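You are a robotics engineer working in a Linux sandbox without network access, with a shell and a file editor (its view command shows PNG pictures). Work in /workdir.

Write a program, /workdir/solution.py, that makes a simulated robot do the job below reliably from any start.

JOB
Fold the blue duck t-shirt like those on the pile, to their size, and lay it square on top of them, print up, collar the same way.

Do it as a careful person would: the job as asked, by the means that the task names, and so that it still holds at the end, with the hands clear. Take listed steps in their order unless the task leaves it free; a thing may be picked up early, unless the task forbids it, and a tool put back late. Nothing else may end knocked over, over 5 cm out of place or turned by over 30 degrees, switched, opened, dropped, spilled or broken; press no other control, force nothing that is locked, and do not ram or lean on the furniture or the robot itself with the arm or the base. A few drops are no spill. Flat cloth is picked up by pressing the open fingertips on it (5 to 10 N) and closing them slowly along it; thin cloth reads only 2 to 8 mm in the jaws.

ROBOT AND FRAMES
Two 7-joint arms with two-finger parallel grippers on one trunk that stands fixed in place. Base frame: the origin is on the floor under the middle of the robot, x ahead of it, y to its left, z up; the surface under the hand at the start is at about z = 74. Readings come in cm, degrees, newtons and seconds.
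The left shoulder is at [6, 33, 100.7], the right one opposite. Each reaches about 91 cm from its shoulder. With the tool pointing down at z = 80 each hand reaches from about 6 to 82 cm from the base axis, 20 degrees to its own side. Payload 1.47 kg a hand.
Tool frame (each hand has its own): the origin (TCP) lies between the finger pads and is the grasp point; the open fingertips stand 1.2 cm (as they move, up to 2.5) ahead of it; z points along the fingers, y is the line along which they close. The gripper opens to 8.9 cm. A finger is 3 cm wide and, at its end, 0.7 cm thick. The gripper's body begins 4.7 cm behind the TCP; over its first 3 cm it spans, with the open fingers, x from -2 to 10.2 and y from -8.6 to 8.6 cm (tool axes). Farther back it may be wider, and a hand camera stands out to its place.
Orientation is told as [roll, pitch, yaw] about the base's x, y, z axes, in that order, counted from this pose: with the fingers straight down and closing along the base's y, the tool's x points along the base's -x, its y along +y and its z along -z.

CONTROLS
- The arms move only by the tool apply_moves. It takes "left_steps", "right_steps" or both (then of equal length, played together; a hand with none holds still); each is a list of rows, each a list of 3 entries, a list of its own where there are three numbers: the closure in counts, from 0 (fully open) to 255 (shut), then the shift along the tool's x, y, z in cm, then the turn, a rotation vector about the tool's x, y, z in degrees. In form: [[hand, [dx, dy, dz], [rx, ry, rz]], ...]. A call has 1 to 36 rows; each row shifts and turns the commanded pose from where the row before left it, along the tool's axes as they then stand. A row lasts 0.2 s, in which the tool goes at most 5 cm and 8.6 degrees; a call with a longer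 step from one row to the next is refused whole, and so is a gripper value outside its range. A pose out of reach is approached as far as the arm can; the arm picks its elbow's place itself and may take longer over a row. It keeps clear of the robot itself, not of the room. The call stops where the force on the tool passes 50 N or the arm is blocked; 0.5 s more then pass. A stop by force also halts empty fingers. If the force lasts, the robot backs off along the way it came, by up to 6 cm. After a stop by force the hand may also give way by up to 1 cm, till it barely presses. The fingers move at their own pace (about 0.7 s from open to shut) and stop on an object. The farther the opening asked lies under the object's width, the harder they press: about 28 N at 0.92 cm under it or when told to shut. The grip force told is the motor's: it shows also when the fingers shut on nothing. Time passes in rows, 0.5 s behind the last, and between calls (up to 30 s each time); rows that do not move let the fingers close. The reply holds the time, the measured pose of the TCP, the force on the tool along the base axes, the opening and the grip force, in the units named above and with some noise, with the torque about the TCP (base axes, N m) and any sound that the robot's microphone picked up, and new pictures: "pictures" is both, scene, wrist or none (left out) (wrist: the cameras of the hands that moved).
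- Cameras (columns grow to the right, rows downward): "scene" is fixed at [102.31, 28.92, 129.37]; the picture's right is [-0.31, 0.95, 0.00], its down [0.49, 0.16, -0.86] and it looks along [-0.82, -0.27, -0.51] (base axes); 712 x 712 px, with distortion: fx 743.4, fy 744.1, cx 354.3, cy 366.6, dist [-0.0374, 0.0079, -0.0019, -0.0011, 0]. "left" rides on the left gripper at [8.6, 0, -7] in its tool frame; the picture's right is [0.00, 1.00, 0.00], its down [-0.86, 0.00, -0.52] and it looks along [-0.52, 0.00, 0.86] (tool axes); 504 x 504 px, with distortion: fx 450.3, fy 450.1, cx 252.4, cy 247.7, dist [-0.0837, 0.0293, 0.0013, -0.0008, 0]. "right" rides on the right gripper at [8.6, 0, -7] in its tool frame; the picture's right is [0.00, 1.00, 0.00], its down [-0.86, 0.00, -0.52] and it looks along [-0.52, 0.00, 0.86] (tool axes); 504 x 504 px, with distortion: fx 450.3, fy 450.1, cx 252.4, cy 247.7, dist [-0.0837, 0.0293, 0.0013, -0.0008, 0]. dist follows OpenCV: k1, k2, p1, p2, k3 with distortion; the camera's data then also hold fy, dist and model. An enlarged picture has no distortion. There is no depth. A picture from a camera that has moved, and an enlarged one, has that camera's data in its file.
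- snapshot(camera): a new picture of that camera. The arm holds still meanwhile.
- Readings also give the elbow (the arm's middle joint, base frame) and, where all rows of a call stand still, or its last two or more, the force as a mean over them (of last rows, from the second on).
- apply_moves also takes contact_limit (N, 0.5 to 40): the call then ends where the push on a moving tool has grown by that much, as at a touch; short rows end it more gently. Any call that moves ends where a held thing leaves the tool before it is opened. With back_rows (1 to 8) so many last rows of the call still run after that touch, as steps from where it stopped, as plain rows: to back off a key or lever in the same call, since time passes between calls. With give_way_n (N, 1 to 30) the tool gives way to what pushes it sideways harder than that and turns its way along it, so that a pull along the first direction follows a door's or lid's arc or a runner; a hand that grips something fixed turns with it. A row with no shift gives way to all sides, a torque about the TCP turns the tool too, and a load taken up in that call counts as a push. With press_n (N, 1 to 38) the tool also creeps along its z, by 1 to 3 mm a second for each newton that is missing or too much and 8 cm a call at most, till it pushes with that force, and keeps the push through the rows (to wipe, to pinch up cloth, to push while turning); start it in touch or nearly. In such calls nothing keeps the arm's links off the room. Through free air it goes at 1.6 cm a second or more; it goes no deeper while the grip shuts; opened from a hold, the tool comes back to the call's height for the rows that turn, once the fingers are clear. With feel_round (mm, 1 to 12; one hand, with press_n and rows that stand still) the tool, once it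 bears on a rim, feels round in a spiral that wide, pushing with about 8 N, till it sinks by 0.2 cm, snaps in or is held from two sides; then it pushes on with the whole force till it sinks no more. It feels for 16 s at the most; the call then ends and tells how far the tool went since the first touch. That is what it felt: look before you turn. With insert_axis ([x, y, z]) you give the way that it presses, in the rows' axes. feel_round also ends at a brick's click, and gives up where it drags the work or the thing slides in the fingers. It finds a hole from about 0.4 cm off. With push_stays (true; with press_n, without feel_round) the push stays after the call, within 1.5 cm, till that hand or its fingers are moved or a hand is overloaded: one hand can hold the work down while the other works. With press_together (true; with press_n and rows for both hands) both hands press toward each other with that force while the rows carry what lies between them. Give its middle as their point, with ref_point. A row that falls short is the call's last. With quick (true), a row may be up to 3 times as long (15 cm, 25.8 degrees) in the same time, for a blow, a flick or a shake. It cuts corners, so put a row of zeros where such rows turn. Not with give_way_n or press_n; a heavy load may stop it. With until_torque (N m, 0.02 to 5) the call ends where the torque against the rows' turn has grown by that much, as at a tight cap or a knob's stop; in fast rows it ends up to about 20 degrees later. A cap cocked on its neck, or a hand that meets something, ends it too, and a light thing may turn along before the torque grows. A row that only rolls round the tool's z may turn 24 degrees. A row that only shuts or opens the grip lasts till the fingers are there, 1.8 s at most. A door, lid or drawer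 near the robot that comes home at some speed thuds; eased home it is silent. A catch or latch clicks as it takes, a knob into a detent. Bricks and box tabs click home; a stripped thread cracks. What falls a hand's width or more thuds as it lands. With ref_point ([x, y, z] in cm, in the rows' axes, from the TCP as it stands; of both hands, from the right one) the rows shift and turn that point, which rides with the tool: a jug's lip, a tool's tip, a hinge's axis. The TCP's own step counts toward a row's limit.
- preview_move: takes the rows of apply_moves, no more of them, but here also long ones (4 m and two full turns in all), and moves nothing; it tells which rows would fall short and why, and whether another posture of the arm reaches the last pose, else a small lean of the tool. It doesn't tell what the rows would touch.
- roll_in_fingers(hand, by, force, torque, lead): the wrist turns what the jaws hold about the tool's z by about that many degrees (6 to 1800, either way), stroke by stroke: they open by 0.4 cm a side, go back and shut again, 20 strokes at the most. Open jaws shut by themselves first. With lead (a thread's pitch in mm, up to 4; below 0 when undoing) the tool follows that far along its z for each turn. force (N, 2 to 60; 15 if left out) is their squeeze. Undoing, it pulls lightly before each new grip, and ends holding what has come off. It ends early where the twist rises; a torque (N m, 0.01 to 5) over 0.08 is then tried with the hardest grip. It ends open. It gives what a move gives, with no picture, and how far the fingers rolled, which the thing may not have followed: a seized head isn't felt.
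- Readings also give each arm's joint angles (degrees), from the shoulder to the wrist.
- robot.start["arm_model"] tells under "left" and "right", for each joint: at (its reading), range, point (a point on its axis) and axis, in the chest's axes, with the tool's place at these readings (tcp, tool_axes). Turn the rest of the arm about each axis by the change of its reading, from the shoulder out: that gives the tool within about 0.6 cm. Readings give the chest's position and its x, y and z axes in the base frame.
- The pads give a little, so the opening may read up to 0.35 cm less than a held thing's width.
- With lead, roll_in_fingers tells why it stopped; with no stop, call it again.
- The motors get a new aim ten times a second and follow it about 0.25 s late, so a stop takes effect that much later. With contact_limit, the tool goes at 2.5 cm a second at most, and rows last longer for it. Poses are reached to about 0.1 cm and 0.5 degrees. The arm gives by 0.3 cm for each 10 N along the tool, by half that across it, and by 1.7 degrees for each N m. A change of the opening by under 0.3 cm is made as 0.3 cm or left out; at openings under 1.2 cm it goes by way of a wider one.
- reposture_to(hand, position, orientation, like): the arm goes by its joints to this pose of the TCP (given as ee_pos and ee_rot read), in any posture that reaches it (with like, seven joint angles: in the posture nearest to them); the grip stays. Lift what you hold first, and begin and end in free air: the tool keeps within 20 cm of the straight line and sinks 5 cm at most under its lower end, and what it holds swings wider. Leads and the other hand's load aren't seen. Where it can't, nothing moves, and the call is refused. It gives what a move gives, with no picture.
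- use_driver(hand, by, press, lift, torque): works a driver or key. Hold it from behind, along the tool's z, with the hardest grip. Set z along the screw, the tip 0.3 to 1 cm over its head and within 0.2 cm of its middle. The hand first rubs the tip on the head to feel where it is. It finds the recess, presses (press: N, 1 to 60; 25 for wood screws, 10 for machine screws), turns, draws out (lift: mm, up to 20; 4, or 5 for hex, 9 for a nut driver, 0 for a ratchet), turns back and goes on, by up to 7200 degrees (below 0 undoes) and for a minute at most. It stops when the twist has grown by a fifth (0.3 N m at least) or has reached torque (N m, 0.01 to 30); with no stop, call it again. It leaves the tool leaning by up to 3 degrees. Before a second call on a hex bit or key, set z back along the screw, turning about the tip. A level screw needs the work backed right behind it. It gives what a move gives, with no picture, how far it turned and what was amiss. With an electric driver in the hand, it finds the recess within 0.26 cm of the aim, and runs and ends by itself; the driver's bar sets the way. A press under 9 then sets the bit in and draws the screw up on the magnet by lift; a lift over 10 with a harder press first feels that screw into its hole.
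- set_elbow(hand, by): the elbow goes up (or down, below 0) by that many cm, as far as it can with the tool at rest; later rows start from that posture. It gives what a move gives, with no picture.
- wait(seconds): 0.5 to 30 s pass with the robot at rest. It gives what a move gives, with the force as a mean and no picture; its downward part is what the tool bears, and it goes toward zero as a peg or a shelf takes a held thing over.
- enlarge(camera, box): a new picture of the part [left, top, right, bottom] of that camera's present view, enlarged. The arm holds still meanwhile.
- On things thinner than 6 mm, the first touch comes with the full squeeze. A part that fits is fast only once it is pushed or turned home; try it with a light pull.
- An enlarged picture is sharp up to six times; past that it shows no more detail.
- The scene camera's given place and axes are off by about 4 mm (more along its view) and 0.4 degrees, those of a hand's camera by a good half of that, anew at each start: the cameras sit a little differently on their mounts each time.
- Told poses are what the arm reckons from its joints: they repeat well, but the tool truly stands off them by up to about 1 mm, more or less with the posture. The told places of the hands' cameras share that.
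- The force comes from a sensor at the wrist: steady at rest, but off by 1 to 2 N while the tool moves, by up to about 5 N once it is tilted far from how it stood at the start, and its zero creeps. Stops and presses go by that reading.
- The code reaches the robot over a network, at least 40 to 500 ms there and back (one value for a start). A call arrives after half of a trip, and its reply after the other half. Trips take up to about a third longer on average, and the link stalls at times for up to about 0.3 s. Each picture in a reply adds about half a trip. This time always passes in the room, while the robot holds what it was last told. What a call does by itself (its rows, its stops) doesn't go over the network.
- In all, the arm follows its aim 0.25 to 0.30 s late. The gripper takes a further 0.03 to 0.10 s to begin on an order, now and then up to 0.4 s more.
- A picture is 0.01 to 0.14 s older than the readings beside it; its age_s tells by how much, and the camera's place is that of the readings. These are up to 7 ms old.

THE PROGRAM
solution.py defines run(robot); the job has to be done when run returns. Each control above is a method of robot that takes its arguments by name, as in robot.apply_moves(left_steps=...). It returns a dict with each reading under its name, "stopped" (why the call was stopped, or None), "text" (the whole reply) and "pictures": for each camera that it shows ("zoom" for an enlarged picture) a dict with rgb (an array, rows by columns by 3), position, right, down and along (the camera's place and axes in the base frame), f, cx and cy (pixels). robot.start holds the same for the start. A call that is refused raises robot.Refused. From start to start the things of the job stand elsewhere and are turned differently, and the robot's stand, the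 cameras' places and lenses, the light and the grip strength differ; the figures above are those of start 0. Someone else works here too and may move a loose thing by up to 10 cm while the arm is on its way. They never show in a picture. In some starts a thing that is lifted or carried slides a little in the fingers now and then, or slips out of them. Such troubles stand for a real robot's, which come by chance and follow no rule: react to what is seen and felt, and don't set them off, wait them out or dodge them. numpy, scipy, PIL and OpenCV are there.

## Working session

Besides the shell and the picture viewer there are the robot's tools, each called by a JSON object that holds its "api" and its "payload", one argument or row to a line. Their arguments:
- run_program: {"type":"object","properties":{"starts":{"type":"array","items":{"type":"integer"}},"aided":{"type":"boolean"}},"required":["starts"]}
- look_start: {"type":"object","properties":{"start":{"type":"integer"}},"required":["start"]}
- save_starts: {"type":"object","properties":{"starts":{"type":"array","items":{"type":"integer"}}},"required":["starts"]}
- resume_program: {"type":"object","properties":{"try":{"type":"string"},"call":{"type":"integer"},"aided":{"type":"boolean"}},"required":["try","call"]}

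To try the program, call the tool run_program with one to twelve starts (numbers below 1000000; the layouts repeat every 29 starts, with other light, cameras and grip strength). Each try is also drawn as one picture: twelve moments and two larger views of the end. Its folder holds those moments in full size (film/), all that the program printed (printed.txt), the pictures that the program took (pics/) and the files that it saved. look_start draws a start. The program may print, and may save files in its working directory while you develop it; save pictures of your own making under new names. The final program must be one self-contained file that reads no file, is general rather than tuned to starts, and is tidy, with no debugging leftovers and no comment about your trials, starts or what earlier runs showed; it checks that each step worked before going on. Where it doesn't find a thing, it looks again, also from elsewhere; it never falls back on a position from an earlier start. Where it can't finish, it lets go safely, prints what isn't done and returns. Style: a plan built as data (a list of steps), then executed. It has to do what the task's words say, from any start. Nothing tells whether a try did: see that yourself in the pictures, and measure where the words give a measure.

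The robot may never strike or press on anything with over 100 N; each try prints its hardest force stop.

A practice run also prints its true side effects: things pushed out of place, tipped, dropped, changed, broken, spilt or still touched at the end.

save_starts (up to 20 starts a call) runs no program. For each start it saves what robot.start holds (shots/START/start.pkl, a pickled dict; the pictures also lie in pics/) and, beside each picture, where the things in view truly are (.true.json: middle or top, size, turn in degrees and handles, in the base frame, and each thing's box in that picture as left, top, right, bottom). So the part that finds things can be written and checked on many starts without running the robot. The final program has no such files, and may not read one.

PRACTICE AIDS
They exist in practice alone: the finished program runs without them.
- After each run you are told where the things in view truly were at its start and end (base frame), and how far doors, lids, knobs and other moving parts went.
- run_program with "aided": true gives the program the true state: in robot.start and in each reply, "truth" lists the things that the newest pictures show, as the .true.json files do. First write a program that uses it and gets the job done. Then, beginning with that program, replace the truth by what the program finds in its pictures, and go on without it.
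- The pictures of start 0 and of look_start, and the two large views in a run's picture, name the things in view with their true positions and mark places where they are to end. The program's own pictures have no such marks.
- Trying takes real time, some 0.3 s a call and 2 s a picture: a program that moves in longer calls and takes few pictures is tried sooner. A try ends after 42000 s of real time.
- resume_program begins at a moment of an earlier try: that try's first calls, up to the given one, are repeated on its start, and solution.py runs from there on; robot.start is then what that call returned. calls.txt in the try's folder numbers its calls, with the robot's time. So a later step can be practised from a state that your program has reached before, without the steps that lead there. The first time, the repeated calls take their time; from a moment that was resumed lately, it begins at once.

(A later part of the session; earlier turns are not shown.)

{"api": "run_program", "payload": {
  "starts": [77,81,83,84,82,74,78,63,62,65,72,76]
}}

```text
start 77: the program ran to its end; ended at 286 s after 126 calls; force stops 0; side effects: none; picture: runs/020_start77/film.png
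truly, at the start (base frame, cm): blue duck t-shirt middle [55.8, -9.5, 77.5], its own corners (two of the hem, then the upper outer ends) [[58.1, -13.2, 74.6], [52.9, -10.3, 74.5], [46.6, -9.7, 74.5], [61.5, -7.5, 74.5]], the middle of its top edge [50.9, -6.2, 76.6], 20% lying open; washing tray middle [55.3, -10.5, 77.2], turned -109.0 degrees
truly, at the end (base frame, cm): blue duck t-shirt middle [53.5, -88.7, 79.6], its own corners (two of the hem, then the upper outer ends) [[63.6, -86.1, 78.7], [61.5, -88.7, 78.6], [58.3, -84.1, 80.2], [59.8, -92.8, 80.7]], the middle of its top edge [63.1, -90.2, 78.5], 25% lying open

start 81: the program ran to its end; ended at 271 s after 116 calls; force stops 0; side effects: none; picture: runs/020_start81/film.png
truly, at the start (base frame, cm): blue duck t-shirt middle [57.8, -7.6, 77.5], its own corners (two of the hem, then the upper outer ends) [[60.8, -10.8, 74.6], [55.1, -9.0, 74.5], [48.8, -9.8, 74.5], [62.9, -4.5, 74.5]], the middle of its top edge [52.3, -5.5, 76.6], 20% lying open; washing tray middle [57.5, -8.7, 77.2], turned -96.0 degrees
truly, at the end (base frame, cm): blue duck t-shirt middle [58.6, -93.6, 79.8], its own corners (two of the hem, then the upper outer ends) [[66.2, -92.6, 79.0], [67.9, -92.2, 79.0], [62.1, -88.9, 80.1], [61.1, -98.7, 80.5]], the middle of its top edge [68.3, -93.4, 79.2], 24% lying open

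start 83: the program ran to its end; ended at 406 s after 174 calls; force stops 0; side effects: none; picture: runs/020_start83/film.png
truly, at the start (base frame, cm): blue duck t-shirt middle [47.2, -6.1, 77.5], its own corners (two of the hem, then the upper outer ends) [[49.5, -9.7, 74.6], [44.3, -6.9, 74.5], [38.0, -6.5, 74.5], [52.9, -4.0, 74.5]], the middle of its top edge [42.2, -2.9, 76.6], 20% lying open; washing tray middle [46.7, -7.1, 77.2], turned -108.0 degrees
truly, at the end (base frame, cm): blue duck t-shirt middle [43.8, -83.2, 79.8], its own corners (two of the hem, then the upper outer ends) [[53.5, -79.5, 78.8], [53.0, -86.4, 79.2], [46.7, -79.0, 81.0], [49.8, -82.5, 80.1]], the middle of its top edge [53.8, -82.8, 79.6], 24% lying open

start 84: the program ran to its end; ended at 501 s after 207 calls; force stops 0; side effects: none; picture: runs/020_start84/film.png
truly, at the start (base frame, cm): blue duck t-shirt middle [45.0, 9.4, 77.5], its own corners (two of the hem, then the upper outer ends) [[49.1, 8.0, 74.6], [43.3, 6.9, 74.5], [38.1, 3.3, 74.5], [48.1, 14.5, 74.5]], the middle of its top edge [39.1, 8.7, 76.6], 20% lying open; washing tray middle [45.3, 8.3, 77.2], turned -69.0 degrees
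truly, at the end (base frame, cm): blue duck t-shirt middle [40.1, -6.4, 75.6], its own corners (two of the hem, then the upper outer ends) [[36.2, 16.0, 75.0], [36.5, 13.5, 74.8], [50.3, -17.6, 74.1], [53.0, -14.7, 74.1]], the middle of its top edge [33.9, -23.1, 74.2], 34% lying open
Not done: shake the shirt out; lay it flat, print up; fold the sides under; fold it in half; lay it on the pile; slide the tray back

start 82: the program ran to its end; ended at 252 s after 115 calls; force stops 0; side effects: none; picture: runs/020_start82/film.png
truly, at the start (base frame, cm): blue duck t-shirt middle [48.5, -5.5, 77.5], its own corners (two of the hem, then the upper outer ends) [[50.6, -9.3, 74.6], [45.6, -6.2, 74.5], [39.3, -5.4, 74.5], [54.3, -3.8, 74.5]], the middle of its top edge [43.7, -2.0, 76.6], 20% lying open; washing tray middle [48.0, -6.5, 77.2], turned -111.0 degrees
truly, at the end (base frame, cm): blue duck t-shirt middle [42.5, -82.8, 79.9], its own corners (two of the hem, then the upper outer ends) [[51.6, -79.1, 79.0], [49.9, -85.2, 79.4], [46.2, -77.5, 80.9], [43.9, -86.7, 79.9]], the middle of its top edge [52.7, -82.4, 78.4], 24% lying open

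start 74: the program ran to its end; ended at 323 s after 148 calls; force stops 0; side effects: none; picture: runs/020_start74/film.png
truly, at the start (base frame, cm): blue duck t-shirt middle [42.4, -11.3, 77.5], its own corners (two of the hem, then the upper outer ends) [[46.5, -12.8, 74.6], [40.6, -13.6, 74.5], [35.2, -17.0, 74.5], [45.8, -6.2, 74.5]], the middle of its top edge [36.5, -11.6, 76.6], 20% lying open; washing tray middle [42.6, -12.3, 77.2], turned -71.0 degrees
truly, at the end (base frame, cm): blue duck t-shirt middle [38.0, -87.9, 79.7], its own corners (two of the hem, then the upper outer ends) [[47.1, -84.2, 78.4], [47.4, -88.9, 80.2], [42.3, -82.8, 81.6], [42.8, -87.6, 80.7]], the middle of its top edge [48.8, -87.3, 80.2], 25% lying open
lay it on the pile: the pile is not in view

start 78: the program ran to its end; ended at 301 s after 129 calls; force stops 0; side effects: none; picture: runs/020_start78/film.png
truly, at the start (base frame, cm): blue duck t-shirt middle [44.3, 17.8, 77.5], its own corners (two of the hem, then the upper outer ends) [[48.1, 15.6, 74.6], [42.2, 15.7, 74.5], [36.3, 13.3, 74.5], [48.5, 22.2, 74.5]], the middle of its top edge [38.5, 18.4, 76.6], 20% lying open; washing tray middle [44.4, 16.7, 77.2], turned -81.0 degrees
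truly, at the end (base frame, cm): blue duck t-shirt middle [43.5, -63.4, 79.5], its own corners (two of the hem, then the upper outer ends) [[54.1, -61.2, 78.6], [52.5, -64.6, 79.8], [47.3, -57.1, 80.4], [48.8, -67.8, 79.8]], the middle of its top edge [54.2, -64.0, 78.8], 25% lying open

start 63: the program ran to its end; ended at 513 s after 201 calls; force stops 0; side effects: none; picture: runs/020_start63/film.png
truly, at the start (base frame, cm): blue duck t-shirt middle [57.2, -12.1, 77.5], its own corners (two of the hem, then the upper outer ends) [[60.7, -14.6, 74.6], [54.8, -13.9, 74.5], [48.8, -15.9, 74.5], [61.7, -8.1, 74.5]], the middle of its top edge [51.4, -11.0, 76.6], 20% lying open; washing tray middle [57.1, -13.2, 77.2], turned -86.0 degrees
truly, at the end (base frame, cm): blue duck t-shirt middle [56.6, -6.2, 74.8], its own corners (two of the hem, then the upper outer ends) [[52.8, -28.4, 74.2], [57.7, -29.4, 74.2], [49.9, 3.2, 74.1], [63.2, 6.3, 74.6]], the middle of its top edge [58.8, 13.0, 74.3], 46% lying open
Not done: shake the shirt out; lay it flat, print up; fold the sides under; fold it in half; lay it on the pile; slide the tray back

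start 62: the program ran to its end; ended at 274 s after 115 calls; force stops 0; side effects: none; picture: runs/020_start62/film.png
truly, at the start (base frame, cm): blue duck t-shirt middle [54.8, -9.0, 77.5], its own corners (two of the hem, then the upper outer ends) [[57.7, -12.2, 74.6], [52.1, -10.2, 74.5], [45.8, -10.7, 74.5], [60.2, -6.1, 74.5]], the middle of its top edge [49.5, -6.5, 76.6], 20% lying open; washing tray middle [54.5, -10.0, 77.2], turned -100.0 degrees
truly, at the end (base frame, cm): blue duck t-shirt middle [49.3, -88.8, 79.4], its own corners (two of the hem, then the upper outer ends) [[61.0, -85.1, 79.3], [60.3, -89.8, 79.6], [54.0, -82.7, 79.4], [52.6, -94.5, 79.9]], the middle of its top edge [59.6, -88.4, 79.9], 25% lying open

start 65: the program ran to its end; ended at 434 s after 193 calls; force stops 0; side effects: none; picture: runs/020_start65/film.png
truly, at the start (base frame, cm): blue duck t-shirt middle [47.8, 7.8, 77.5], its own corners (two of the hem, then the upper outer ends) [[51.4, 5.4, 74.6], [45.5, 5.9, 74.5], [39.5, 3.9, 74.5], [52.2, 12.0, 74.5]], the middle of its top edge [42.0, 8.8, 76.6], 20% lying open; washing tray middle [47.8, 6.7, 77.2], turned -85.0 degrees
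truly, at the end (base frame, cm): blue duck t-shirt middle [44.5, -14.9, 75.8], its own corners (two of the hem, then the upper outer ends) [[42.7, -2.5, 74.2], [44.6, -2.1, 76.0], [41.9, -21.9, 76.9], [33.8, -7.1, 74.1]], the middle of its top edge [44.6, -15.4, 76.3], 27% lying open
shake the shirt out: the shirt did not open out
Not done: shake the shirt out; lay it flat, print up; fold the sides under; fold it in half; lay it on the pile; slide the tray back

start 72: the program ran to its end; ended at 312 s after 153 calls; force stops 0; side effects: none; picture: runs/020_start72/film.png
truly, at the start (base frame, cm): blue duck t-shirt middle [55.0, 7.1, 77.5], its own corners (two of the hem, then the upper outer ends) [[58.9, 5.2, 74.6], [53.0, 5.0, 74.5], [47.4, 2.1, 74.5], [58.8, 11.9, 74.5]], the middle of its top edge [49.1, 7.3, 76.6], 20% lying open; washing tray middle [55.2, 6.1, 77.2], turned -77.0 degrees
truly, at the end (base frame, cm): blue duck t-shirt middle [48.5, -73.1, 79.7], its own corners (two of the hem, then the upper outer ends) [[57.9, -71.5, 79.7], [58.0, -74.1, 79.3], [52.8, -67.1, 81.3], [51.9, -79.6, 79.1]], the middle of its top edge [59.0, -72.9, 78.8], 24% lying open

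start 76: the program ran to its end; ended at 393 s after 165 calls; force stops 0; side effects: none; picture: runs/020_start76/film.png
truly, at the start (base frame, cm): blue duck t-shirt middle [57.2, 12.4, 77.5], its own corners (two of the hem, then the upper outer ends) [[60.3, 9.3, 74.6], [54.6, 11.0, 74.5], [48.3, 10.0, 74.5], [62.3, 15.6, 74.5]], the middle of its top edge [51.7, 14.4, 76.6], 20% lying open; washing tray middle [57.0, 11.3, 77.2], turned -95.0 degrees
truly, at the end (base frame, cm): blue duck t-shirt middle [45.6, -1.0, 75.2], its own corners (two of the hem, then the upper outer ends) [[39.6, 21.4, 74.7], [58.2, 2.0, 74.2], [39.7, -27.0, 74.5], [44.1, 18.2, 74.9]], the middle of its top edge [52.7, -6.1, 74.7], 36% lying open
Not done: shake the shirt out; lay it flat, print up; fold the sides under; fold it in half; lay it on the pile; slide the tray back
```

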